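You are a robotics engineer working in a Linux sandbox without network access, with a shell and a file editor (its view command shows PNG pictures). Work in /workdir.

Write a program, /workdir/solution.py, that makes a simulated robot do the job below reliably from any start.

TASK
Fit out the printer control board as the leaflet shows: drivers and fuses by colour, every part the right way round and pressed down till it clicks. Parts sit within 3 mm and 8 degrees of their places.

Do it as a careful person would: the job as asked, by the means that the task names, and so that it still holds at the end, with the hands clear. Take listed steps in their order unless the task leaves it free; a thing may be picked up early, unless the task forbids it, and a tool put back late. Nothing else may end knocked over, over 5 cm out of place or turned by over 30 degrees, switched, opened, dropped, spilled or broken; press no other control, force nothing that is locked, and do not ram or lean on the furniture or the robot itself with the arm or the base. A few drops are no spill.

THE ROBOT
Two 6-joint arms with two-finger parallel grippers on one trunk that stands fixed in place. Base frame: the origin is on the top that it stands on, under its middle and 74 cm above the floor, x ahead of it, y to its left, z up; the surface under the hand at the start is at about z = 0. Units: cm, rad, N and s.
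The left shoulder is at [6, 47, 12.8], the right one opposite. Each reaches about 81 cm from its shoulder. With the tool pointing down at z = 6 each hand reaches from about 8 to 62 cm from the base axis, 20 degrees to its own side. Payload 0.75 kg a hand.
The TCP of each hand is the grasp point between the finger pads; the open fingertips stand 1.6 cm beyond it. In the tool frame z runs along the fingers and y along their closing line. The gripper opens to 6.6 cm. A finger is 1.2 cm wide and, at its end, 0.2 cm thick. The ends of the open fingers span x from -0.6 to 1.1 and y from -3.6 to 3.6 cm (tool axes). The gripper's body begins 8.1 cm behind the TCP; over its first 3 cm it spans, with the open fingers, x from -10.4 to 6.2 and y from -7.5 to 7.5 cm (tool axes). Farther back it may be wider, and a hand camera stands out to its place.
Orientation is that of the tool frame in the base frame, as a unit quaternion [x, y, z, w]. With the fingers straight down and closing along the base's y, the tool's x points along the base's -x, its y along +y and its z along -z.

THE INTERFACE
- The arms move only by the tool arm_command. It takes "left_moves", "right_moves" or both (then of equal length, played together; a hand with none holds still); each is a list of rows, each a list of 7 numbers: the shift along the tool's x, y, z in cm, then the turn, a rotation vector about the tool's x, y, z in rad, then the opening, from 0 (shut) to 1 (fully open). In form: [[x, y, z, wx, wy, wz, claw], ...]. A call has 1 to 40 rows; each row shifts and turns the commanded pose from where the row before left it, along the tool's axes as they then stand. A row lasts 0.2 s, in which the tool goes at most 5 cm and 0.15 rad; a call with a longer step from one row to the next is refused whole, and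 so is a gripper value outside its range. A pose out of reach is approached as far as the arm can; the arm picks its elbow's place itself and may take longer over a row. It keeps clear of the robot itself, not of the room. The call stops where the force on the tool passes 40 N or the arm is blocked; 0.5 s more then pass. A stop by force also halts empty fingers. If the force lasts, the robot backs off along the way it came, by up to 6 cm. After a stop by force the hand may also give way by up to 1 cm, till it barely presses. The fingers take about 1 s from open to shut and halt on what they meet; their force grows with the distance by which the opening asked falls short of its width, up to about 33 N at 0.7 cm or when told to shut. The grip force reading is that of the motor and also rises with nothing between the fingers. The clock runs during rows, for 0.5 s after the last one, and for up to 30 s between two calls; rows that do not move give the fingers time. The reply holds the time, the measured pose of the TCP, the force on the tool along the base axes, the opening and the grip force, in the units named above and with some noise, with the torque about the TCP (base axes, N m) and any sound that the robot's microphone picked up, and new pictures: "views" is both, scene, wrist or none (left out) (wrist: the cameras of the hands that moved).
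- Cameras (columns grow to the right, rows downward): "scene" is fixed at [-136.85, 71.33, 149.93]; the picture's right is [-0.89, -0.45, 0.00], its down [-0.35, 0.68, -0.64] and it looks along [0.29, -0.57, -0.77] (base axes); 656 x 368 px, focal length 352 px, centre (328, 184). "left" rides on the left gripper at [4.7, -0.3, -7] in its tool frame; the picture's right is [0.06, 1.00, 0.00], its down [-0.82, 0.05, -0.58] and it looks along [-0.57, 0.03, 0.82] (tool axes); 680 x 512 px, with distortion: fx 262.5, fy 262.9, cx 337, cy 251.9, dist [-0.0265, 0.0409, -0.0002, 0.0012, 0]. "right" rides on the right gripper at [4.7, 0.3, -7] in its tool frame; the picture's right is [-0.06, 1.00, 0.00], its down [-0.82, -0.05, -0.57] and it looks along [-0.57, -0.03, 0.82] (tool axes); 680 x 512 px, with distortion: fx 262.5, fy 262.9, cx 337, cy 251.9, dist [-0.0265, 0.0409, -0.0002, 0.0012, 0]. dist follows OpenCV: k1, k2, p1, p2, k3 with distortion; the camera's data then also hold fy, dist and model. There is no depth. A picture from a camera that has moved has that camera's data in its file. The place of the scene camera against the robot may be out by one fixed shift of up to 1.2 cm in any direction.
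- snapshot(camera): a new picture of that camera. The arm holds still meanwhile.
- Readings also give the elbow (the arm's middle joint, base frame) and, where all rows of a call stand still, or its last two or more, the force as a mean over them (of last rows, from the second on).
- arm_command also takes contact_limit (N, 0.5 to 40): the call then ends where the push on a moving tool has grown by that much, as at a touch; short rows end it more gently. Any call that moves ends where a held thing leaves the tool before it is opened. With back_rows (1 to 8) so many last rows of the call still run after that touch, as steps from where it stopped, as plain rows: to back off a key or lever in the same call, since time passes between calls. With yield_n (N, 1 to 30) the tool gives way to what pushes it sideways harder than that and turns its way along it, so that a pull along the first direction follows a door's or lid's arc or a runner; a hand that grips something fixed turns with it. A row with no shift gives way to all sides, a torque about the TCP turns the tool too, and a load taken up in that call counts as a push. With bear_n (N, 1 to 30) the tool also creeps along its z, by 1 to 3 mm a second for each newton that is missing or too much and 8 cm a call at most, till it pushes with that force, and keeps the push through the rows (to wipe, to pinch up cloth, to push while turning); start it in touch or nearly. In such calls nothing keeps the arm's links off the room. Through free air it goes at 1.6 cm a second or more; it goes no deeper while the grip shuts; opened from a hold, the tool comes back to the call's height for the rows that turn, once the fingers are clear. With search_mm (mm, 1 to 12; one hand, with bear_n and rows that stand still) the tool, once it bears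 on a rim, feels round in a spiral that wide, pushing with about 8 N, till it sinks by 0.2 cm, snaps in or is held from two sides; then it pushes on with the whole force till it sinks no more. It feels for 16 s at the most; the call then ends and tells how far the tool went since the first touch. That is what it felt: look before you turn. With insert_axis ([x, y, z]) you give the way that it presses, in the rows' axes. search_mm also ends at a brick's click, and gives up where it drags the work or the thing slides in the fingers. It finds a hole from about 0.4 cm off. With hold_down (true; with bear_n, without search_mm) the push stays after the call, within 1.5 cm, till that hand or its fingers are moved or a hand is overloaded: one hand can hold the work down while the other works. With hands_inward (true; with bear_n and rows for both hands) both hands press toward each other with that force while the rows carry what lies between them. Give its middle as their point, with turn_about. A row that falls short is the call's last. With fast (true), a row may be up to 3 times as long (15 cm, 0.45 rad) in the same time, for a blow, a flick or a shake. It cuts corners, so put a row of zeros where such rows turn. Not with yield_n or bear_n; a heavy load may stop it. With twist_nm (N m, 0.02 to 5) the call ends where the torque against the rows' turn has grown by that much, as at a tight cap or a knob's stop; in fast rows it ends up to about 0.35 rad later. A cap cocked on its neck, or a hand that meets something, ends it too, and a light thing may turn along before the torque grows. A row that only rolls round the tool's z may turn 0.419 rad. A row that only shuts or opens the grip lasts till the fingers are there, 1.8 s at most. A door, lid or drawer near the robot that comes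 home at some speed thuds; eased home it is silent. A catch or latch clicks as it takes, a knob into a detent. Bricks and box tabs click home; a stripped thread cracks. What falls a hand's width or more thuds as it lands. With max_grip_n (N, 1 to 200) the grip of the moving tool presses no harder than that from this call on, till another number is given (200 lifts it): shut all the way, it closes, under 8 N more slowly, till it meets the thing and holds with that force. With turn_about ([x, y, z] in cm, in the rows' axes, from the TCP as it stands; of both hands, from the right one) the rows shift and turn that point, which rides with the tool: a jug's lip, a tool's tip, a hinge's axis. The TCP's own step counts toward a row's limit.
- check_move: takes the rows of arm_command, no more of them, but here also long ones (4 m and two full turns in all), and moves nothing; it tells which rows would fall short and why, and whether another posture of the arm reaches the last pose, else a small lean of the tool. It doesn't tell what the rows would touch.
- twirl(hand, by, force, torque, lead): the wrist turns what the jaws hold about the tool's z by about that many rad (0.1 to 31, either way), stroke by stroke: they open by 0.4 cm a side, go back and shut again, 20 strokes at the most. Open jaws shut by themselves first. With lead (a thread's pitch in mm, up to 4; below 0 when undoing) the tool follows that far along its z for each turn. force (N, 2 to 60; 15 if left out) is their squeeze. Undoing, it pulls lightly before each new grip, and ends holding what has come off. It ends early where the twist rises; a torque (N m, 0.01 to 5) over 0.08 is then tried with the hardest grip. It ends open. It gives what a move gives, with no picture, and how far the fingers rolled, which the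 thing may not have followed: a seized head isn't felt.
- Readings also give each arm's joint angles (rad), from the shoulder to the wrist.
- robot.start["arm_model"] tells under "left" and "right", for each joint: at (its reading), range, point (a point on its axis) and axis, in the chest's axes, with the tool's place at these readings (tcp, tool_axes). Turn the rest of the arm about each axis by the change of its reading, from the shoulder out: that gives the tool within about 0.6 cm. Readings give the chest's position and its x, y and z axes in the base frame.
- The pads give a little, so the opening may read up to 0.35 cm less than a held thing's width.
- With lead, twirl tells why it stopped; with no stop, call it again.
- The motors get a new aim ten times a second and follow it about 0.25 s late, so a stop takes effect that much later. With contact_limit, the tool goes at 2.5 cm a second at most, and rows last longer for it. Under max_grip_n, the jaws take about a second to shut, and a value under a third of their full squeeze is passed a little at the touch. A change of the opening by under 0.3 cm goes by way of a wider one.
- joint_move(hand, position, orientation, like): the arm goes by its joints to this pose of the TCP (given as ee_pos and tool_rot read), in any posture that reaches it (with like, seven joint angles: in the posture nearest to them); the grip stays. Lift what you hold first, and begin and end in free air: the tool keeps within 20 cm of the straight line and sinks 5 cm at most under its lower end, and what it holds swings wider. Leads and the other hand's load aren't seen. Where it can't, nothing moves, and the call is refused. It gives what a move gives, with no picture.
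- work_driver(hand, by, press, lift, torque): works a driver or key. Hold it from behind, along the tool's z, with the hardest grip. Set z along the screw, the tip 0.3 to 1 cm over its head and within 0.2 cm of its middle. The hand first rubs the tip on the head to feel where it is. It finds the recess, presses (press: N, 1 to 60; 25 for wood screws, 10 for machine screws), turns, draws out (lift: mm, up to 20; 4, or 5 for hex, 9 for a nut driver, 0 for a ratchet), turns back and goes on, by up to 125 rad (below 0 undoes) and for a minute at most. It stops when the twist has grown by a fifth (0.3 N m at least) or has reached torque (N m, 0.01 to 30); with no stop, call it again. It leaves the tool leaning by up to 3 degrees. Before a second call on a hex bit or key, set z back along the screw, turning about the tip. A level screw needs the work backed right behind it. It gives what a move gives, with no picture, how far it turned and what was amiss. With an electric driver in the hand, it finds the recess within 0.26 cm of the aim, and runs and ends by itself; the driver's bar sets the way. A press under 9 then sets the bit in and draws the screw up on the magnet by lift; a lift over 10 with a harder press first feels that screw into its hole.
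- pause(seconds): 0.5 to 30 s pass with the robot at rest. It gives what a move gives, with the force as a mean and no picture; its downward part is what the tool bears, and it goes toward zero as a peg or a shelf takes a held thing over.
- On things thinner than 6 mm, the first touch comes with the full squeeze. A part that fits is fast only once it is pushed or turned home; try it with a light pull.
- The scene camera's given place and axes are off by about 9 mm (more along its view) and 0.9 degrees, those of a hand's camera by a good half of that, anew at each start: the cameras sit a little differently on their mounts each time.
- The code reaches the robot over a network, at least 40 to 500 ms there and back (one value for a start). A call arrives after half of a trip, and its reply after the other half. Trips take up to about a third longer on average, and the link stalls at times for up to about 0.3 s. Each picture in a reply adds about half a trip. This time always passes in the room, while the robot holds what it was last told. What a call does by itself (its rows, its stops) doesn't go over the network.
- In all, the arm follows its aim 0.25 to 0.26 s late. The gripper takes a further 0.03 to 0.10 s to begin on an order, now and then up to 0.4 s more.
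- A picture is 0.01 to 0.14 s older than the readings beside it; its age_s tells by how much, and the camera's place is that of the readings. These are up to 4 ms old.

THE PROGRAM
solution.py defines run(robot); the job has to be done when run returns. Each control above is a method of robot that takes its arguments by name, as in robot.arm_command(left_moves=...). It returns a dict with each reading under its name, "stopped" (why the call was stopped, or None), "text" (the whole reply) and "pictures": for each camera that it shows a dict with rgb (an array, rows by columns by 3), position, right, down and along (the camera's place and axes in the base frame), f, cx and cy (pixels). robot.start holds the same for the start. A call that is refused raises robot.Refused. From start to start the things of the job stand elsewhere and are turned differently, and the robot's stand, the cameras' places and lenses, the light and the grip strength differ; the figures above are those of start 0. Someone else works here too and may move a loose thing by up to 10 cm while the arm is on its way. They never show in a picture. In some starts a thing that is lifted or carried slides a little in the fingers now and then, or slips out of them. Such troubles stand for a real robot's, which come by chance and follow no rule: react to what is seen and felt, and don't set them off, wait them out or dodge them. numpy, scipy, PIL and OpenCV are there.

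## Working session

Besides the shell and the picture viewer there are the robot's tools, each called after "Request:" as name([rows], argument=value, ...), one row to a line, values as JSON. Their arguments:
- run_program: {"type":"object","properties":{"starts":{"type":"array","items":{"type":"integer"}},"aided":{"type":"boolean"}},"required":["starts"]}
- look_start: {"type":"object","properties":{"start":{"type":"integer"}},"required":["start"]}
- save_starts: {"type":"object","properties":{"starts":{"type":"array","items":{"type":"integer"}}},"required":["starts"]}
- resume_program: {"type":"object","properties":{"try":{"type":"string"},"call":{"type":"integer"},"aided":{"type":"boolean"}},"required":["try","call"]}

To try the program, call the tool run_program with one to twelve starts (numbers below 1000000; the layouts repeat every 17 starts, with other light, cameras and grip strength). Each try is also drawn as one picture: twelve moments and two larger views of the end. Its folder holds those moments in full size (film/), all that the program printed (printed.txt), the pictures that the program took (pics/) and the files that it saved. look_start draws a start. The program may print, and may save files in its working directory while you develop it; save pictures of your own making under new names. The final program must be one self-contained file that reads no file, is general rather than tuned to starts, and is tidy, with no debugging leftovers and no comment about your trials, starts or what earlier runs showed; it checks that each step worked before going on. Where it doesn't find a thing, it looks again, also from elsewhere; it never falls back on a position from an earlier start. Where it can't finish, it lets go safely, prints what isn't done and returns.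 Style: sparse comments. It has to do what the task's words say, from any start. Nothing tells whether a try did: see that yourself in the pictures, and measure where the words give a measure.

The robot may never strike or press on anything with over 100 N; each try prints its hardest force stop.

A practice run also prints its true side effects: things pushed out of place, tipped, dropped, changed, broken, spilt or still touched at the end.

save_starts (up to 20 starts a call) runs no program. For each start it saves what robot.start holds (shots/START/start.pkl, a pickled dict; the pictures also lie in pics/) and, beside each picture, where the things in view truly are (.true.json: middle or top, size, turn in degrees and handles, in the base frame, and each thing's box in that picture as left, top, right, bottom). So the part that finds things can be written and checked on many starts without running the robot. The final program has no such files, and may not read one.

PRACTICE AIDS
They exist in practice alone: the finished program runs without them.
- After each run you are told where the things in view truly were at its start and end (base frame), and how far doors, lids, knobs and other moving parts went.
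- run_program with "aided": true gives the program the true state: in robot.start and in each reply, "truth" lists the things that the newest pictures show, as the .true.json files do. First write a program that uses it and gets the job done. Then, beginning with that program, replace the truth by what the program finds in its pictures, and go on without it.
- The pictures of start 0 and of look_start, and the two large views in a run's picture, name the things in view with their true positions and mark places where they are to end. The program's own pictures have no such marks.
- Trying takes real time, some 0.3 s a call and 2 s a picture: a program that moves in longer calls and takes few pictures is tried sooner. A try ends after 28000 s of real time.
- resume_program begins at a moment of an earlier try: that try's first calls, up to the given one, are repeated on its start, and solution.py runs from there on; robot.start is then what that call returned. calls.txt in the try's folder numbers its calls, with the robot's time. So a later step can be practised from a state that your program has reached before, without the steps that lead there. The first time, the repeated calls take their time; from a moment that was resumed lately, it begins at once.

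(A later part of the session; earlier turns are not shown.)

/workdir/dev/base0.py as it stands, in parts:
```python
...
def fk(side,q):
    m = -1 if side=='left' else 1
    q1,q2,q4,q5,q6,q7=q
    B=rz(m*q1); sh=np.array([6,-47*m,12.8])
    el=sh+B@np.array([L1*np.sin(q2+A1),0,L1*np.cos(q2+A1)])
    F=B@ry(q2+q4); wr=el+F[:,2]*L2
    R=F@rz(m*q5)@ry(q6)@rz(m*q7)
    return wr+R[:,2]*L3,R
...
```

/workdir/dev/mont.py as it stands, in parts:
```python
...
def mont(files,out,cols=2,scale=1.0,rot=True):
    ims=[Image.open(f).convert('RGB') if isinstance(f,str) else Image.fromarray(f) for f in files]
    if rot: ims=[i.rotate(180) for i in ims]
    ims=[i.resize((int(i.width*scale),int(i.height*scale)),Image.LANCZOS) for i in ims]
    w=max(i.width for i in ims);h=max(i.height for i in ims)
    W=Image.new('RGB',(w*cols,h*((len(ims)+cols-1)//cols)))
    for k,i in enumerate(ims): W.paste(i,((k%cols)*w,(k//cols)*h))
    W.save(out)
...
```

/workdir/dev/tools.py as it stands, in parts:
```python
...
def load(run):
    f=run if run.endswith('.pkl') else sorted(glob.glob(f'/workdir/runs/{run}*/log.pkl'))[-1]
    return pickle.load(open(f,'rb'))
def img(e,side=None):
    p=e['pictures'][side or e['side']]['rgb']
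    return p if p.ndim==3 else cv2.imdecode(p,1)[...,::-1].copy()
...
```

```bash
cd /workdir; cat dev/cal_finger.py dev/armfit.py dev/armfit2.py; cat dev/cal_board2.py
```

```text
from track import *
from scipy.ndimage import map_coordinates
def edges(w,p,L=2.5):
    x0,x1,z,t,a,b,c,d,y0,y1,z0=p; out=[]
    for s in(-1,1):
        for A,B,n in(((x1,t,z),(x1+a*L,t+b*L,z-L),12),((x1,y1,z),(x0,y0,z0),8),((x0,y0,z0),(x0-c*L,y0+d*L,z0-L),12)):
            out.append((np.linspace(A,B,n+2)[1:-1]+(0,w/2,0))*(1,s,1))
    return np.vstack(out)
def sdf(grey):
    m=(cv2.resize(grey,None,fx=3,fy=3,interpolation=cv2.INTER_CUBIC)>.5).astype(np.uint8)
    n,lab=cv2.connectedComponents(1-m); f=np.isin(lab,np.unique(lab[1050,:]))&(lab>0); f=f.astype(np.uint8)
    d=np.where(f,.5-cv2.distanceTransform(f,cv2.DIST_L2,0),cv2.distanceTransform(1-f,cv2.DIST_L2,0)-.5)/3
    return smooth(d.astype(np.float32),3)
def shade(rgb):
    g=rgb[...,1]; hi=np.maximum(smooth(cv2.dilate(cv2.medianBlur(g,5),np.ones((9,9))),1),90); lo=np.minimum(smooth(cv2.erode(cv2.medianBlur(g,5),np.ones((9,9))),1),45)
    return (g-lo)/(hi-lo)
obs=[];N=[]
for f in sorted(glob.glob('/workdir/data/00[56]*.pkl')):
    L=load(f); n=f.split('start')[1][:-4]
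    for side in('left','right'):
        es=[e for e in L if e['side']==side and e['tag']=='survey']; vs=[view_of(e,n) for e in es]; v=vs[0]
        v.rgb=np.sort([u.rgb for u in vs],0)[-2]; T0=inv(v.read)@toolof(es[0])
        obs.append((len(N),v,sdf(shade(v.rgb)),6.6)); N.append((n,side,T0))
L=load('/workdir/data/007_start8.pkl')
for e in L:
    if e['tag']=='claw' and e['claw'] in(.7,.45,.3):
        v=view_of(e,'8'); obs.append(([n[:2] for n in N].index(('8',e['side'])),v,sdf(shade(v.rgb)),6.6*e['claw']))
p0=np.array([-.35,.85,1.6,.15,.32,.4,.32,.1,0,0,1.6]); sg=np.array([.3,.3,.42,.007,.007,.007])
def TT(x,k): m=x[11+6*k:17+6*k]; return frame(m[:3],rot(m[3:]))@N[k][2]
def one(x,o):
    k,v,d,w=o; u=(v.project(carry(TT(x,k),edges(w,x[:11])))+.5)*3-.5
    return map_coordinates(d,u.T[::-1],order=1,output=float,mode='nearest')
def rs(x): return np.r_[np.concatenate([one(x,o) for o in obs])/.3,(x[:11]-p0)/.5,(x[11:].reshape(-1,6)/sg).ravel()]
x=np.r_[p0,np.zeros(6*len(N))]
for it in range(14):
    r=rs(x); J=np.array([(rs(x+1e-4*d)-r)/1e-4 for d in np.eye(len(x))]).T
    if it<7: J[:,11:].reshape(len(r),-1,6)[...,3:]*=0
    if it<3: J[:,:11]*=0
    w=np.ones(len(r)); w[:64*len(obs)]=1/np.sqrt(1+(r[:64*len(obs)]/2)**2)
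    x-=np.linalg.solve(J.T*w@J+1e-3*np.eye(len(x)),J.T*w@r)
print(x[:11],np.sqrt(np.diag(np.linalg.inv(J.T@J)))[:11]); m=x[11:].reshape(-1,6)*[10,10,10,57,57,57]; print(m.mean(0),m.std(0),np.abs(m).max(0))
print(np.array([one(x,o).std() for o in obs]).round(2))
print(np.mean([one(x,o) for o in obs[:36]],0).round(1).reshape(2,-1));print(np.array([one(x,o) for o in obs[36:]]).round(1)[:,1::3]); c=np.array([inv(n[2])[:3,3] for n in N]); t=np.array([inv(TT(x,k))[:3,3] for k in range(36)]); print(c[::2].mean(0),c[::2].std(0),t[::2].mean(0),t[::2].std(0))
pickle.dump({n[:2]:TT(x,k) for k,n in enumerate(N)},open('/workdir/data/mounts.pkl','wb'))
from track import *
from base0 import fk,ik
D={**pickle.load(open('/workdir/data/track0.pkl','rb')),**pickle.load(open('/workdir/data/track1.pkl','rb'))}
def FK(side,q): p,R=fk(side,q); return frame(p,R)
def jac(side,q):
    T=FK(side,q); return np.array([gap(FK(side,q+1e-5*d),T)/1e-5 for d in np.eye(6)]).T
def good(r): return r['k']>=8 and r['sc']>2.8 and np.abs(r['d'][:3]).max()<.05
if __name__=='__main__':
    B,res=D['007_start8']
    for side in('right','left'):
        rs=[r for r in res if r['e']['side']==side and r['e']['tag'] in('step','rand')]
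        E=[];prev=None
        for r in rs:
            M=inv(r['tool'])@r['read']; true=B@inv(r['T'])@inv(M)
            q=ik(side,r['tool'][:3,3],r['tool'][:3,:3]); qc=ik(side,r['e']['cp'],r['e']['cR'])
            tip=frame((.25,0,1.6))
            e=gap(true@tip,r['tool']@tip); E.append(e)
            print(r['e']['tag'],(r['e']['cp']-rs[0]['e']['cp']).round(2),(r['tool'][:3,3]-rs[0]['tool'][:3,3]).round(2),'|',((e-E[0])*[10,10,10,57,57,57]).round(1),((qc-q)*1e3).round(0))
        print(np.std(E,0)*[10,10,10,57,57,57],np.mean(E,0)*[10,10,10,57,57,57])
from armfit import *
O,Ts,cams,K,off=pickle.load(open('/workdir/data/ba2.pkl','rb'))
mid=np.array([s.middle for s in ITEMS])+off
tip=frame((.25,0,1.6))
for o,T in zip(O,Ts):
    side=o['e']['side']; o['q']=ik(side,o['tool'][:3,3],o['tool'][:3,:3]); o['M']=inv(o['tool'])@o['read']; o['T']=T
    j=[a[0] for a in o['obs']]; pr=lambda T:(lambda c:(c[:,:2]/c[:,2:]*262).ravel())(carry(T,mid[j]))
    J=np.array([(pr(nudge(T,1e-5*d))-pr(T))/1e-5 for d in np.eye(6)]).T; o['C']=np.linalg.inv(J.T@J/.25**2)
def grav(q):
    a=np.sin(q[1]+.196)*30.6; b=np.sin(q[1]+q[2])*30
    c=np.sin(q[1]+q[2])*np.cos(q[4])+np.cos(q[1]+q[2])*np.sin(q[4])*np.cos(q[3])
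    return a/30,b/30,c
def cam(o,p):
    q=o['q']+p[:6]; a,b,c=grav(o['q'])
    q[1]+=p[12]*(a*.6+b*.4); q[2]+=p[13]*b
    return frame(p[14:17],rot([p[17],p[18],0]))@FK(o['e']['side'],q)@o['M']@frame(p[6:9],rot(p[9:12]))
def run(sig,verbose=False):
    P=[];R=[]
    for n in sorted({c[0] for c in cams},key=int):
        os_=[o for o in O if o['name'].split('start')[1]==n]; B0=D[os_[0]['name']][0]
        def rs(x,raw=False):
            B=on_table(*x[:3]); out=[]
            for o in os_:
                p=(x[3:22] if o['e']['side']=='left' else x[22:])*sig
                C=cam(o,p); e=gap(o['T'],inv(C)@B)
                if raw: out.append(gap(B@inv(o['T'])@inv(o['M'])@tip,C@inv(o['M'])@tip))
                else: out.append(np.linalg.solve(np.linalg.cholesky(o['C']+np.diag([.07,.07,.07,.003,.003,.003])**2),e))
            return np.array(out) if raw else np.r_[np.concatenate(out),x[3:]]
        x=np.r_[B0[:2,3],heading(B0),np.zeros(38)]
        for it in range(3):
            r=rs(x); J=np.array([(rs(x+1e-5*d)-r)/1e-5 for d in np.eye(41)]).T; w=np.ones(len(r))
            for k in range(8):
                d=-np.linalg.solve(J.T*w@J,J.T*w@r); e=((r+J@d)[:-38].reshape(-1,6)**2).sum(1); w[:-38]=np.repeat(1/(1+e/30),6)
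            x=x+d
        if verbose:
            for o,ee,r in zip(os_,e,rs(x,True)):
                if ee>60:
                    qc=ik(o['e']['side'],o['e']['cp'],o['e']['cR'])
                    print(n,o['i'],len(o['obs']),(r*[10,10,10,57,57,57]).round(1),(np.linalg.solve(jac(o['e']['side'],o['q']),r)*1e3).round(),((qc-o['q'])*1e3).round())
        P+=[x[3:22]*sig,x[22:]*sig]; R.append(rs(x,True))
        if verbose and int(n)<0: print(n,x[:3]*[1,1,57.3],'\n',(P[-2]*sc).round(1),'\n',(P[-1]*sc).round(1))
    R=np.abs(np.vstack(R))*[10,10,10,57,57,57]; print('med',np.median(R,0).round(2),'p90',np.percentile(R,90,axis=0).round(2))
    P=np.array(P)*sc; print(' mean',P.mean(0).round(1),'\n std ',P.std(0).round(1))
sc=np.r_[[57.3]*6,[10]*3,[57.3]*5,[10]*3,57.3,57.3]
s=np.r_[[.04]*6,[.4]*3,[.01]*3,.02,.02,[.3]*3,.01,.01]
if sys.argv[1]=='0':
    run(s*np.r_[[1]*12,[0]*7]); run(s*np.r_[[1]*14,[0]*5],True)
else: run(s)
from armfit import *
O,Ts,cams,K,off=pickle.load(open('/workdir/data/ba2.pkl','rb'))
sel=[(o,T) for o,T in zip(O,Ts) if o['e']['cp'][2]<9 and len(o['obs'])>=7 and '15' not in o['name']][::2][:50]
views=[];cur=None
for o,T in sel:
    if cur!=o['name']: cur=o['name'];L=load(f'/workdir/data/{cur}.pkl')
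    views.append([view_of(L[o['i']],cur.split('start')[1]),T])
print(len(views))
items={}
for k,s in SOCKETS.items():
    c=s.solids[-1][5][1].split()[0]
    if 'driver' in k: items[k]=(lambda p,c=c:Shape([socket(p[0]-p[7],p[1],p[2],p[3],p[6],p[4],'white',p[5]),socket(p[0]+p[7],p[1],p[2],p[3],p[6],p[4],c,p[5])]),[*s.middle[:2],.48,2.28,2.0,.125,PCB,.635])
    else: items[k]=(lambda p,c=c:Shape([socket(p[0],p[1],p[2],p[3],p[6],p[4],c,p[5])]),[*s.middle[:2],*s.size[:2],s.hi[2],.18,PCB])
items['mcu']=(lambda p:Shape([block(p[0],p[1],p[2],p[2],PCB,p[3],'black')]),[-1,-.3,1.6,1.52])
for n,x in dict(c1=-4.4,c2=3.45).items():
    items[n]=(lambda p:Shape([block(p[0]+s,p[1],p[2],p[3],PCB,p[4],'black') for s in(-p[5],p[5])]),[x,-.85,.62,.69,1.6,.5])
for k in list(items)[int(sys.argv[1])::2]:
    p,sd=fit_geom(items[k][0],items[k][1],views,iters=6); print(k,p,sd.max().round(3))
```

View /workdir/start0/pics/000_left.png

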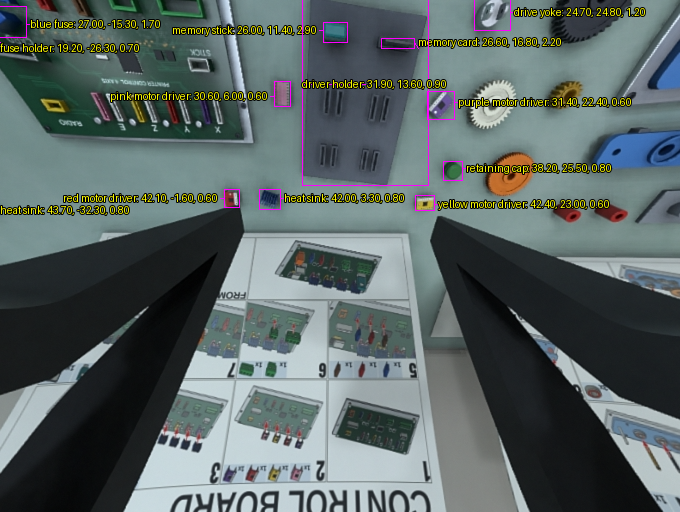

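```bash
cd /workdir; cat dev/mont.py; cat > tmp/a.py <<'E'
from tools import *
L=load('/workdir/data/004_start0.pkl')
for i,e in enumerate(L): print(i,e['tag'],e['side'],e['cp'], 'truth' in e)
print(L[10].keys()); 
lay=pickle.load(open('/workdir/data/layouts.pkl','rb')); print(type(lay), lay[0] if not isinstance(lay,dict) else list(lay.items())[0])
E
./py tmp/a.py | cut -c1-3000
```

```text
import sys
from PIL import Image
def mont(files,out,cols=2,scale=1.0,rot=True):
    ims=[Image.open(f).convert('RGB') if isinstance(f,str) else Image.fromarray(f) for f in files]
    if rot: ims=[i.rotate(180) for i in ims]
    ims=[i.resize((int(i.width*scale),int(i.height*scale)),Image.LANCZOS) for i in ims]
    w=max(i.width for i in ims);h=max(i.height for i in ims)
    W=Image.new('RGB',(w*cols,h*((len(ims)+cols-1)//cols)))
    for k,i in enumerate(ims): W.paste(i,((k%cols)*w,(k//cols)*h))
    W.save(out)
if __name__=='__main__':
    mont(sys.argv[4:],sys.argv[1],int(sys.argv[2]),float(sys.argv[3]))
0 None right [ 28. -35.  22.] True
1 None left [36. 10. 22.] True
2 leaf left [51.198 15.8   16.441] True
3 leaf left [51.198  5.8   16.441] True
4 leaf left [55.03   5.8   24.028] True
5 leaf left [47.591  9.8    9.3  ] True
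6 None left [30. 25. 22.] True
7 None right [ 36. -15.  22.] True
8 leaf right [55.03  -4.2   24.028] True
9 leaf right [ 55.03  -14.2    24.028] True
10 leaf right [ 51.198 -14.2    16.441] True
11 leaf right [51.198 -4.2   16.441] True
12 leaf right [47.591 -9.2    9.3  ] True
13 None right [ 30. -25.  22.] True
14 None left [42.4 23.   9. ] True
15 yellow left [42.4 23.   2.8] True
16 None left [42.4 23.   9. ] True
17 yellow left [42.4 23.   2.8] True
18 None left [42.4 23.   9. ] True
19 yellow left [42.4 23.   2.8] True
20 None left [42.4 23.  12. ] True
21 None left [42.   3.3  9. ] True
22 sink left [42.   3.3  3. ] True
23 None left [42.   3.3  9. ] True
24 sink left [42.   3.3  3. ] True
25 None left [42.   3.3 12. ] True
26 None left [30.6  6.   9. ] True
27 pink left [30.6  6.   3.7] True
28 None left [30.6  6.   9. ] True
29 pink left [30.6  6.   3.7] True
30 None left [30.6  6.  12. ] True
31 None left [26.3 14.   9. ] True
32 stick left [26.3 14.   6.7] True
33 None left [26.3 14.   9. ] True
34 stick left [26.3 14.   6.7] True
35 None left [26.3 14.   9. ] True
36 stick left [26.3 14.   6.7] True
37 None left [26.3 14.  12. ] True
38 None left [30. 25. 22.] True
39 None right [ 32.3 -34.1   9. ] True
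40 radio right [ 32.3 -34.1   3. ] True
41 None right [ 32.3 -34.1   9. ] True
42 radio right [ 32.3 -34.1   3. ] True
43 None right [ 32.3 -34.1   9. ] True
44 radio right [ 32.3 -34.1   3. ] True
45 None right [ 32.3 -34.1   9. ] True
46 radio right [ 32.3 -34.1   3. ] True
47 None right [ 32.3 -34.1  12. ] True
48 None right [ 40.2 -37.9   9. ] True
49 plug right [ 40.2 -37.9   3.4] True
50 None right [ 40.2 -37.9   9. ] True
51 plug right [ 40.2 -37.9   3.4] True
52 None right [ 40.2 -37.9   9. ] True
53 plug right [ 40.2 -37.9   3.4] True
54 None right [ 40.2 -37.9   9. ] True
55 plug right [ 40.2 -37.9   3.4] True
56 None right [ 40.2 -37.9  12. ] True
57 None right [ 27.  -15.3   9. ] True
58 fuse right [ 27.  -15.3   4.7] True
59 None right [ 27.  -15.3   9. ] True
60 fuse right [ 27.  -15.3   4.7] True
61 None right [ 27.  -15.3   9. ] True
62 fuse right [ 27.  -15.3   4.7] True
63 None right [ 27.  -15.3  12. ] True
dict_keys(['stopped', 'text', 'time_s', 'left_ee_pos', 'left_tool_rot', 'left_force', 'left_ft_torque', 'left_width', 'left_gripper_force', 'left_joint angles', 'left_elbow', 'right_ee_pos', 'right_tool_rot', 'right_force', 'right_ft_torque', 'right_width', 'right_gripper_force', 'right_joint angles', 'right_elbow', "right joints allow a turn about the tool's z of", 'chest position', 'chest axes', 'truth', 'pictures', 'tag', 'side', 'cp', 'cR', 'claw', 'kw'])
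<class 'dict'> (0, [{'name': 'purple motor driver', 'centre': [31.4, 22.4, 0.6], 'size': [1.6, 2.0, 1.1], 'yaw': 54.0, 'tilt': 0, 'foot_top_z': [0.0, 1.1], 'box': [427, 91, 454, 119]}, {'name': 'red motor driver', 'centre': [42.1, -1.6, 0.6], 'size': [1.6, 2.0, 1.1], 'yaw': -96.0, 'tilt': 0, 'foot_top_z': [0.0, 1.1], 'box': [224, 189, 239, 207]}, {'name': 'yellow motor driver', 'centre': [42.4, 23.0, 0.6], 'size': [1.6, 2.0, 1.1], 'yaw': 6.0, 'tilt': 0, 'foot_top_z': [0.0, 1.1], 'box': [415, 195, 434, 210]}, {'name': 'pink motor driver', 'centre': [30.6, 6.0, 0.6], 'size': [1.6, 2.0, 1.1], 'yaw': -95.0, 'tilt': 180, 'foot_top_z': [0.0, 1.1], 'box': [274, 81, 290, 106]}, {'name': 'blue fuse', 'centre': [27.0, -15.3, 1.7], 'size': [0.5, 1.9, 1.9], 'yaw': -154.0, 'tilt': 0, 'foot_top_z': [0.7, 2.6], 'box': [-24, 6, 26, 37]}, {'name': 'narrow terminal plug', 'centre': [40.2, -37.9, 1.2], 'size': [1.5, 1.3, 2.3], 'yaw': -37.0, 'tilt': 0, 'foot_top_z': [0.0, 2.3]}, {'name': 'radio module', 'centre': [32.3, -34.1, 0.8], 'size': [2.6, 1.6, 1.5], 'yaw': -179.0, 'tilt': 0, 'foot_top_z': [0.0, 1.5]}, {'name': 'memory card', 'centre': [26.6, 16.8, 2.2], 'size': [2.4, 0.2, 3.2], 'yaw': -96.0, 'tilt': 0, 'foot_top_z': [0.6, 3.8], 'box': [381, 38, 414, 48]}, {'name': 'memory stick', 'centre': [26.0, 11.4, 2.9], 'size': [1.8, 0.8, 4.5], 'yaw': -96.0, 'tilt': 0, 'foot_top_z': [0.6, 5.1], 'box': [323, 22, 347, 42]}, {'name': 'heat sink', 'centre': [42.0, 3.3, 0.8], 'size': [1.9, 1.4, 1.6], 'yaw': 69.0, 'tilt': 0, 'foot_top_z': [0.0, 1.6], 'box': [259, 189, 280, 209]}, {'name': 'heat sink', 'centre': [32.6, -29.9, 0.8], 'size': [1.9, 1.4, 1.6], 'yaw': 82.0, 'tilt': 0, 'foot_top_z': [0.0, 1.6]}, {'name': 'heat sink', 'centre': [43.7, -32.3, 0.8], 'size': [1.9, 1.4, 1.6], 'yaw': 65.0, 'tilt':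 0, 'foot_top_z': [0.0, 1.6], 'box': [-60, 192, -8, 216]}, {'name': 'driver holder', 'centre': [31.9, 13.6, 0.9], 'size': [10.4, 15.6, 1.8], 'yaw': -96.0, 'tilt': 0, 'foot_top_z': [0.0, 1.8], 'box': [302, -4, 428, 185]}, {'name': 'fuse holder', 'centre': [19.2, -26.3, 0.7], 'size': [11.2, 15.6, 1.4], 'yaw': -97.0, 'tilt': 0, 'foot_top_z': [0.0, 1.4], 'box': [-109, -30, -69, 20]}, {'name': 'retaining cap', 'centre': [38.2, 25.5, 0.8], 'size': [1.8, 1.8, 1.5], 'yaw': -90.0, 'tilt': 0, 'foot_top_z': [0.0, 1.5], 'box': [443, 161, 462, 180]}, {'name': 'drive yoke', 'centre': [24.7, 24.8, 1.2], 'size': [1.7, 1.7, 2.4], 'yaw': -90.0, 'tilt': 0, 'foot_top_z': [0.0, 2.4], 'box': [474, -3, 510, 30]}, {'name': 'idler gear', 'centre': [31.4, 27.5, 0.8], 'size': [3.9, 3.8, 1.5], 'yaw': -90.0, 'tilt': 0, 'foot_top_z': [0.0, 1.5]}, {'name': 'spur gear', 'centre': [38.7, 32.5, 0.6], 'size': [4.9, 4.8, 1.2], 'yaw': -90.0, 'tilt': 0, 'foot_top_z': [0.0, 1.2]}, {'name': 'leaflet', 'centre': [56.8, 0.8, 13.3], 'size': [42.0, 19.3, 26.5], 'yaw': -90.0, 'tilt': 0, 'foot_top_z': [0.0, 26.5]}, {'name': 'wide terminal plug', 'centre': [18.4, -6.6, 1.2], 'size': [3.0, 1.3, 2.3], 'yaw': -120.0, 'tilt': 0, 
```

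```bash
cd /workdir; cat > tmp/a.py <<'E'
from tools import *
L=load('/workdir/data/004_start0.pkl')
ims=[]
for i,e in enumerate(L):
    if e['tag'] and e['tag']!='leaf':
        im=img(e)[130:310,250:430]
        ims.append(np.clip(im*1.25,0,255).astype(np.uint8))
mont(ims,'tmp/m.png',7,1.5)
E
./py tmp/a.py
```

```text
(no output)
```

View /workdir/tmp/m.png

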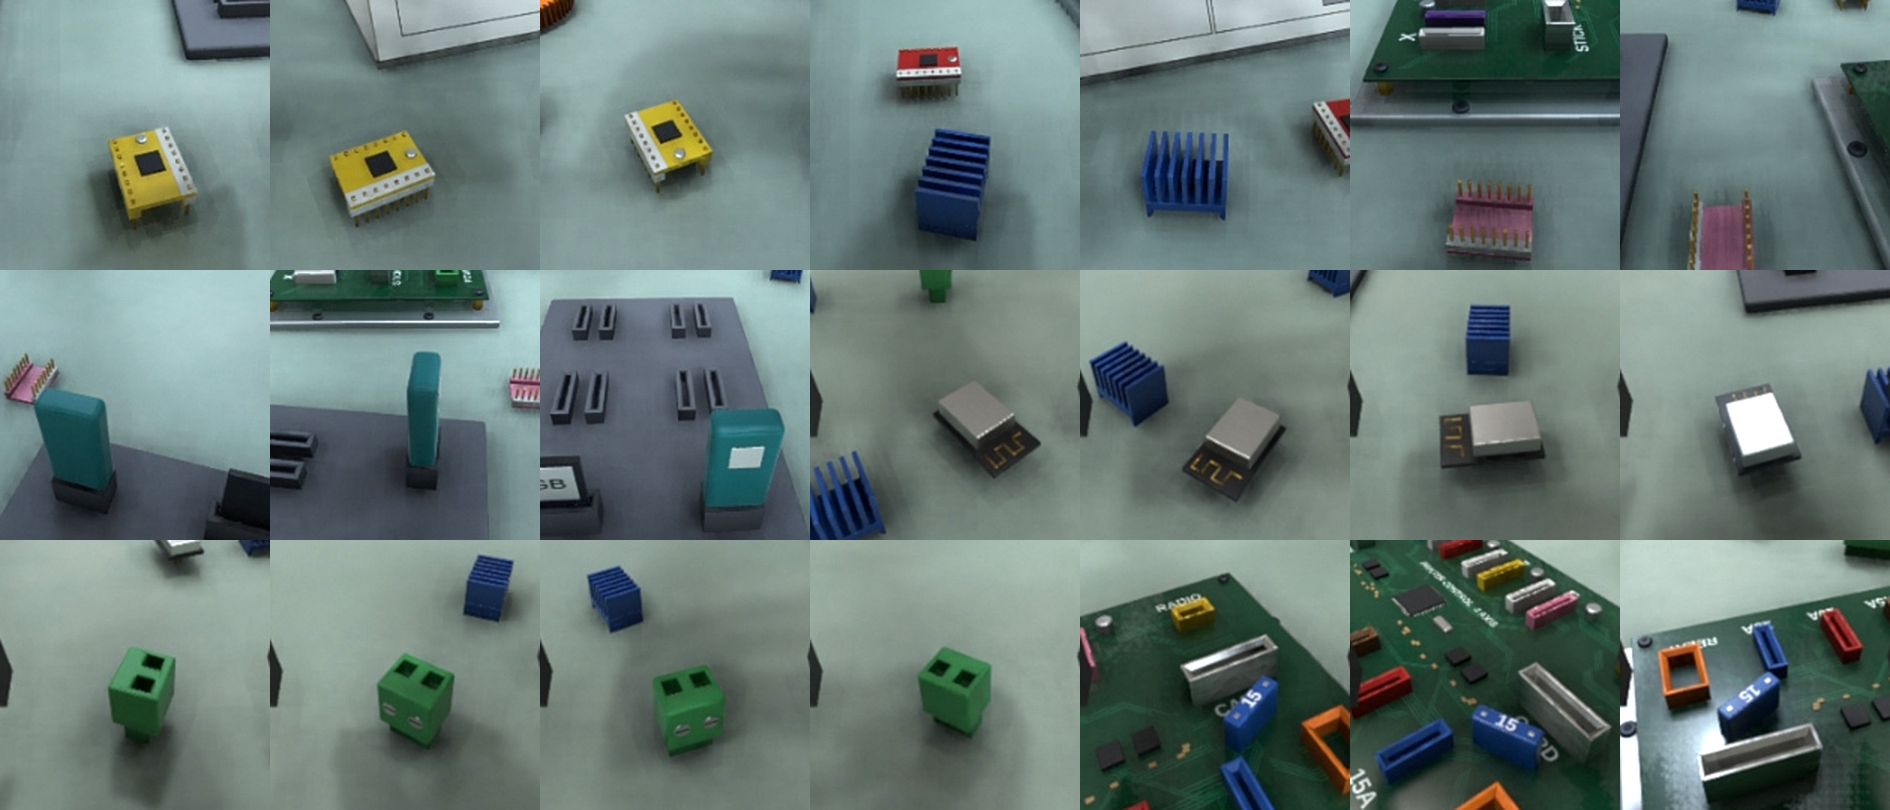

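```bash
cd /workdir; cat > tmp/a.py <<'E'
from tools import *
from base0 import fk,ik
L=load('/workdir/data/007_start8.pkl')
e=L[20]; print({k:v for k,v in e.items() if k not in('pictures','truth')})
print({k:v for k,v in list(e['pictures'].values())[0].items() if k!='rgb'} if e['pictures'] else '')
E=[]
for e in L:
    s=e['side']; q=np.array(e[s+'_joint angles'])[[0,1,3,4,5,6]]; p,R=fk(s,q)
    Rr=Rot.from_quat(e[s+'_tool_rot']).as_matrix()
    E.append(np.r_[(p-e[s+'_ee_pos'])*10,Rot.from_matrix(R@Rr.T).as_rotvec()*1e3])
E=np.array(E); print(E.mean(0),E.std(0))
idle=[e for e in L if e['side']=='right']
print(np.array([e['left_joint angles'] for e in idle[5:15]]),np.array([np.r_[e['left_ee_pos'],e['left_tool_rot']] for e in idle[5:15]]))
E
./py tmp/a.py | cut -c1-3000
```

```text
{'stopped': None, 'text': "time_s: 41.8\nleft_ee_pos: [29.89, 25.13, 22.12]\nleft_tool_rot: [0.5, 0.866, 0.002, 0.003]\nleft_force: [-4.5, 3.1, -2.5]\nleft_ft_torque: [-0.17, -0.04, -0.01]\nleft_width: 6.59\nleft_gripper_force: 0.0\nleft_joint angles: [0.745, -0.12, 0.0, 1.731, -0.005, 1.525, -0.302]\nleft_elbow: [7.77, 45.59, 43.34]\nright_ee_pos: [27.02, -3.95, 7.13]\nright_tool_rot: [-0.001, 1.0, 0.003, 0.003]\nright_force: [0.2, 1.1, 5.6]\nright_ft_torque: [-0.23, 0.05, 0.06]\nright_width: 6.22\nright_gripper_force: 0.7\nright_joint angles: [1.117, 0.485, 0.0, 1.407, -0.002, 1.241, 1.115]\nright_elbow: [14.44, -29.73, 36.7]\nright joints allow a turn about the tool's z of: [1.92, -4.189]\nchest position: [0.01, -0.0, 12.79]\nchest axes: [[1.0, 0.0, 0.0], [0.0, 1.0, 0.0], [0.0, 0.0, 1.0]]", 'time_s': 41.8, 'left_ee_pos': [29.89, 25.13, 22.12], 'left_tool_rot': [0.5, 0.866, 0.002, 0.003], 'left_force': [-4.5, 3.1, -2.5], 'left_ft_torque': [-0.17, -0.04, -0.01], 'left_width': 6.59, 'left_gripper_force':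 0.0, 'left_joint angles': [0.745, -0.12, 0.0, 1.731, -0.005, 1.525, -0.302], 'left_elbow': [7.77, 45.59, 43.34], 'right_ee_pos': [27.02, -3.95, 7.13], 'right_tool_rot': [-0.001, 1.0, 0.003, 0.003], 'right_force': [0.2, 1.1, 5.6], 'right_ft_torque': [-0.23, 0.05, 0.06], 'right_width': 6.22, 'right_gripper_force': 0.7, 'right_joint angles': [1.117, 0.485, 0.0, 1.407, -0.002, 1.241, 1.115], 'right_elbow': [14.44, -29.73, 36.7], "right joints allow a turn about the tool's z of": [1.92, -4.189], 'chest position': [0.01, -0.0, 12.79], 'chest axes': [[1.0, 0.0, 0.0], [0.0, 1.0, 0.0], [0.0, 0.0, 1.0]], 'tag': 'step', 'side': 'right', 'cp': array([27. , -4. ,  6.5]), 'cR': array([[-1.,  0.,  0.],
       [ 0.,  1.,  0.],
       [ 0.,  0., -1.]]), 'claw': 1, 'kw': {'views': 'wrist'}}
{'position': array([22.18, -3.78, 14.18]), 'right': array([0.057, 0.998, 0.009]), 'down': array([ 0.814, -0.051,  0.579]), 'along': array([ 0.579, -0.026, -0.815]), 'f': 262.5, 'cx': 337.0, 'cy': 251.9, 'fy': 262.9, 'dist': array([-0.026,  0.041, -0.   ,  0.001,  0.   ]), 'model': 'radial', 'age_s': 0.097}
[-0.064 -0.019 -0.121  0.011  0.66   0.073] [0.31  0.221 0.357 1.176 1.178 1.35 ]
[[ 0.745 -0.122  0.     1.737 -0.005  1.524 -0.304]
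 [ 0.745 -0.122  0.     1.735 -0.005  1.524 -0.304]
 [ 0.745 -0.122  0.     1.735 -0.005  1.525 -0.304]
 [ 0.745 -0.122  0.     1.733 -0.005  1.525 -0.304]
 [ 0.745 -0.12   0.     1.733 -0.005  1.525 -0.304]
 [ 0.745 -0.12   0.     1.733 -0.005  1.525 -0.304]
 [ 0.745 -0.12   0.     1.731 -0.005  1.525 -0.302]
 [ 0.745 -0.12   0.     1.731 -0.005  1.525 -0.302]
 [ 0.744 -0.12   0.     1.731 -0.005  1.525 -0.302]
 [ 0.744 -0.12   0.     1.731 -0.005  1.525 -0.302]] [[29.8   25.18  22.04   0.5    0.866  0.001  0.003]
 [29.82  25.17  22.06   0.5    0.866  0.001  0.003]
 [29.83  25.16  22.07   0.5    0.866  0.001  0.003]
 [29.84  25.16  22.09   0.5    0.866  0.002  0.003]
 [29.86  25.14  22.11   0.5    0.866  0.002  0.003]
 [29.87  25.13  22.11   0.5    0.866  0.002  0.003]
 [29.88  25.13  22.12   0.5    0.866  0.002  0.003]
 [29.89  25.13  22.12   0.5    0.866  0.002  0.003]
 [29.9   25.13  22.13   0.5    0.866  0.002  0.003]
 [29.91  25.13  22.13   0.5    0.866  0.002  0.003]]
```

```bash
cd /workdir; cat > tmp/a.py <<'E'
from tools import *
L=load('/workdir/data/004_start0.pkl')
ims=[]
for i,c in ((15,(150,175)),(17,(112,170)),(19,(128,145)),(24,(108,172)),(27,(138,215)),(44,(140,165)),(42,(150,180)),(53,(148,168)),(36,(200,195)),(36,(10,215))):
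    im=img(L[i]); x=430-c[0]/1.5; y=310-c[1]/1.5; x=int(x);y=int(y)
    ims.append(np.clip(255*(im[y-48:y+48,x-48:x+48]/200)**.7,0,255).astype(np.uint8))
mont(ims,'tmp/m.png',5,3.9)
mont([img(L[5]),img(L[12])],'tmp/m2.png',2,1.4)
E
./py tmp/a.py
```

```text
(no output)
```

View /workdir/tmp/m.png

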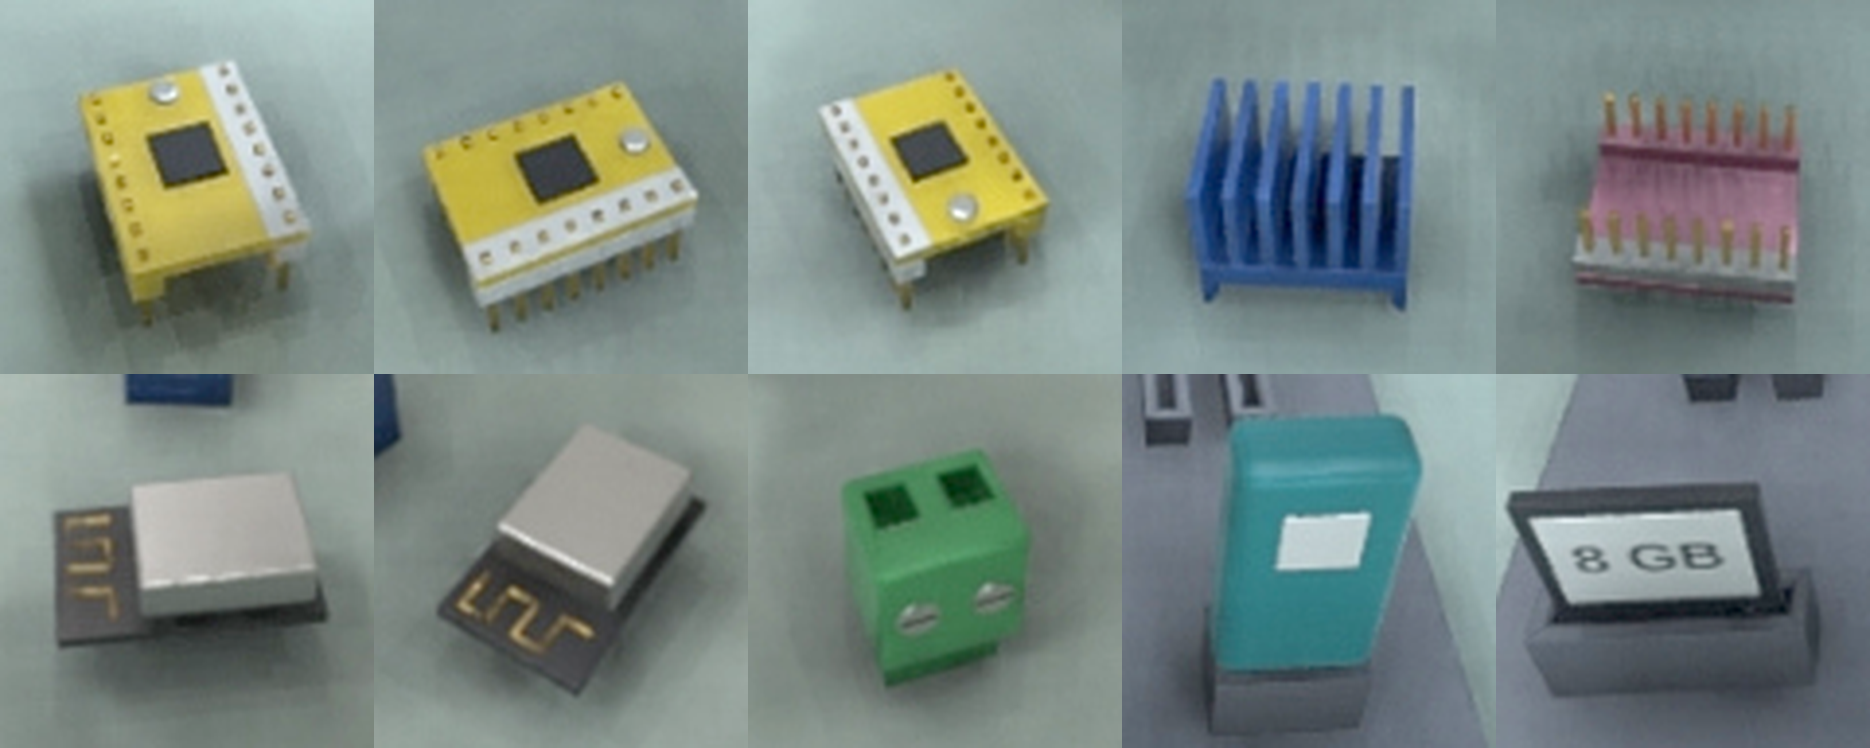

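View /workdir/tmp/m2.png

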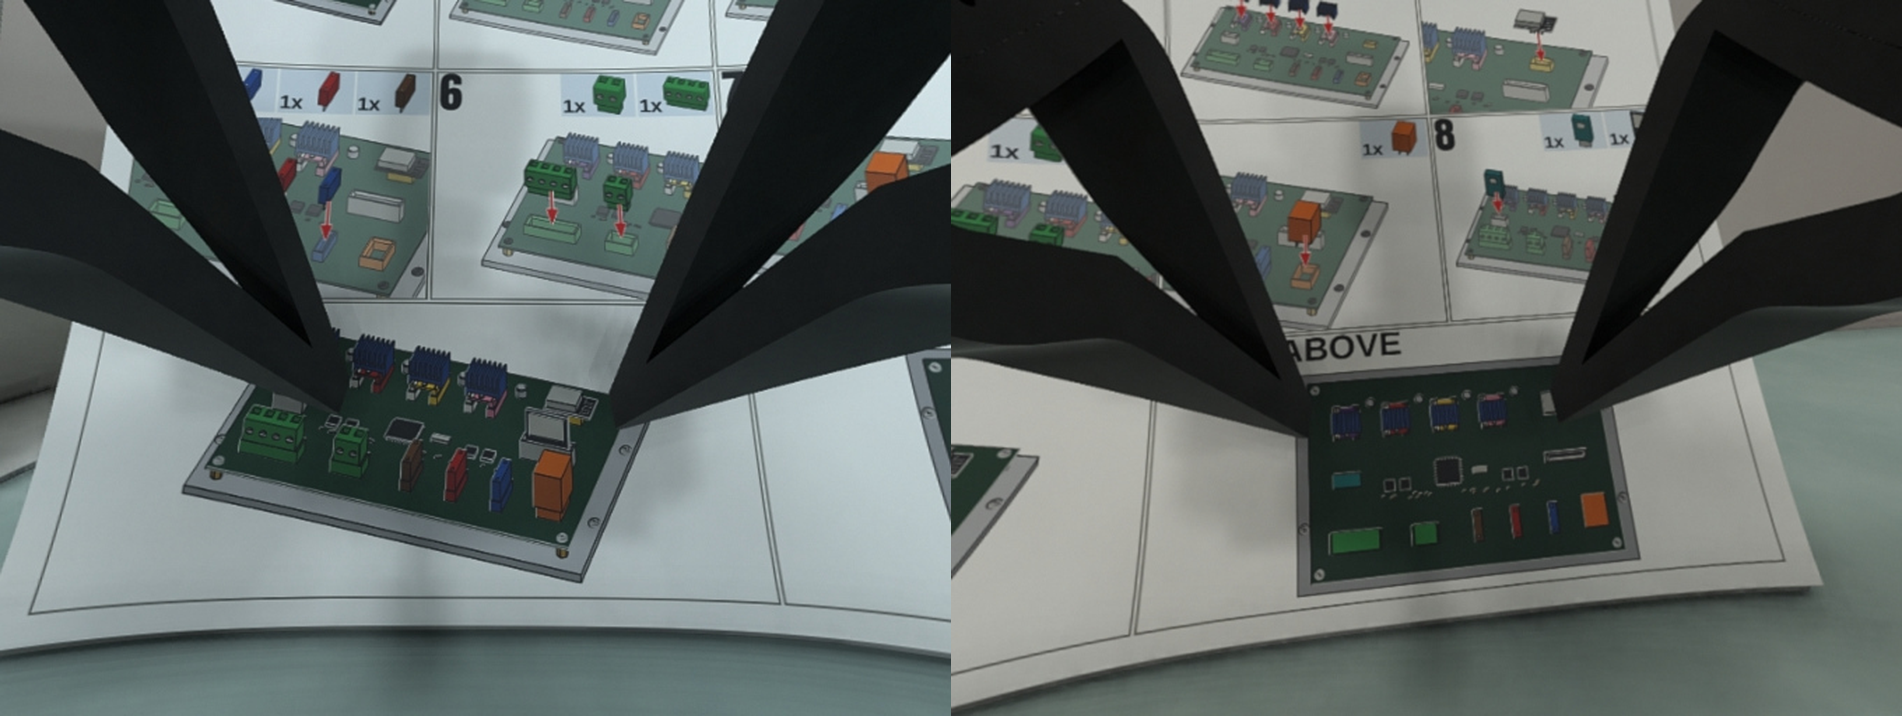

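```bash
cd /workdir; cat > tmp/a.py <<'E'
from track import *
L=load('/workdir/data/006_start12.pkl')
ims=[]
for i,e in enumerate(L):
    R=e['cR']; print(i,e['tag'],e['side'],e['cp'],np.degrees(np.arctan2(-R[1,0],-R[0,0])).round(),R[:,2])
    if e['tag']=='survey': ims.append(img(e))
mont(ims,'tmp/m.png',4,.7)
import glob
for n in range(17):
    s=pickle.load(open(f'/workdir/shots/{n}/start.pkl','rb')); print(n,s['left_ee_pos'],s['right_ee_pos'],s['left_tool_rot'])
E
./py tmp/a.py
```

```text
0 None right [ 28. -35.  22.] 45.0 [ 0.  0. -1.]
1 survey left [37. 28. 17.] -90.0 [ 0.  0. -1.]
2 survey left [37. 17. 17.] -90.0 [ 0.  0. -1.]
3 survey left [37.  6. 17.] -90.0 [ 0.  0. -1.]
4 survey left [17.  6. 17.] -90.0 [ 0.  0. -1.]
5 survey left [17. 17. 17.] -90.0 [ 0.  0. -1.]
6 survey left [17. 26. 17.] -90.0 [ 0.  0. -1.]
7 board left [26.  4. 14.] -60.0 [ 0.  0. -1.]
8 board left [30. -2.  8.] -0.0 [ 0.  0. -1.]
9 board left [28. -2.  6.] -90.0 [ 0.    -0.087 -0.996]
10 board left [28. -3.  5.] -170.0 [ 0.  0. -1.]
11 None left [30. 30. 22.] -60.0 [ 0.  0. -1.]
12 survey right [ 37. -42.  17.] 90.0 [ 0.  0. -1.]
13 survey right [ 37. -31.  17.] 90.0 [ 0.  0. -1.]
14 survey right [ 37. -20.  17.] 90.0 [ 0.  0. -1.]
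15 survey right [37. -9. 17.] 90.0 [ 0.  0. -1.]
16 survey right [16. -9. 17.] 90.0 [ 0.  0. -1.]
17 survey right [ 14. -20.  17.] 90.0 [ 0.  0. -1.]
18 survey right [ 16. -29.  17.] 90.0 [ 0.  0. -1.]
19 survey right [ 24. -41.  17.] 90.0 [ 0.  0. -1.]
20 board right [ 26. -10.  14.] 60.0 [ 0.  0. -1.]
21 board right [30. -6.  8.] -0.0 [ 0.  0. -1.]
22 board right [28. -8.  6.] 90.0 [ 0.     0.087 -0.996]
23 board right [28. -6.  5.] 170.0 [ 0.  0. -1.]
24 board right [26. -6.  5.] 70.0 [ 0.22   0.604 -0.766]
25 board right [ 26. -10.   6.] 70.0 [-0.117 -0.321 -0.94 ]
0 [33.13, 11.99, 25.44] [35.53, -21.83, 21.79] [0.003, 1.0, 0.007, -0.005]
1 [37.46, 18.37, 21.76] [34.7, -6.65, 24.58] [0.003, 1.0, 0.005, -0.005]
2 [32.97, 12.53, 21.71] [33.7, -10.32, 21.7] [0.003, 1.0, 0.006, -0.004]
3 [34.2, 8.57, 25.31] [39.54, -31.0, 21.82] [0.003, 1.0, 0.006, -0.004]
4 [29.22, 19.92, 27.36] [32.9, -12.71, 21.68] [0.001, 1.0, 0.006, -0.004]
5 [31.85, 15.17, 21.76] [33.2, -11.87, 21.65] [0.003, 1.0, 0.006, -0.004]
6 [32.65, 13.21, 21.68] [32.13, -14.38, 21.72] [0.003, 1.0, 0.006, -0.004]
7 [31.04, 16.83, 26.89] [32.03, -14.6, 21.73] [0.002, 1.0, 0.005, -0.005]
8 [40.92, 28.67, 21.74] [34.9, -5.24, 21.59] [0.001, 1.0, 0.004, -0.007]
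9 [31.69, 15.52, 26.85] [36.19, -20.74, 21.76] [0.001, 1.0, 0.005, -0.004]
10 [33.79, 10.14, 25.04] [32.26, -14.08, 23.8] [0.002, 1.0, 0.007, -0.005]
11 [32.24, 14.3, 27.2] [31.65, -15.63, 25.45] [0.003, 1.0, 0.007, -0.005]
12 [35.44, 22.05, 21.79] [27.43, -8.84, 21.69] [0.001, 1.0, 0.004, -0.005]
13 [31.19, 16.54, 23.94] [27.0, -10.11, 26.6] [0.003, 1.0, 0.005, -0.004]
14 [34.18, 8.33, 21.61] [30.55, -17.57, 28.75] [0.004, 1.0, 0.007, -0.005]
15 [31.85, 15.1, 21.74] [27.72, -7.89, 26.99] [0.002, 1.0, 0.006, -0.005]
16 [34.23, 8.26, 21.67] [32.32, -14.04, 21.69] [0.003, 1.0, 0.007, -0.005]
```

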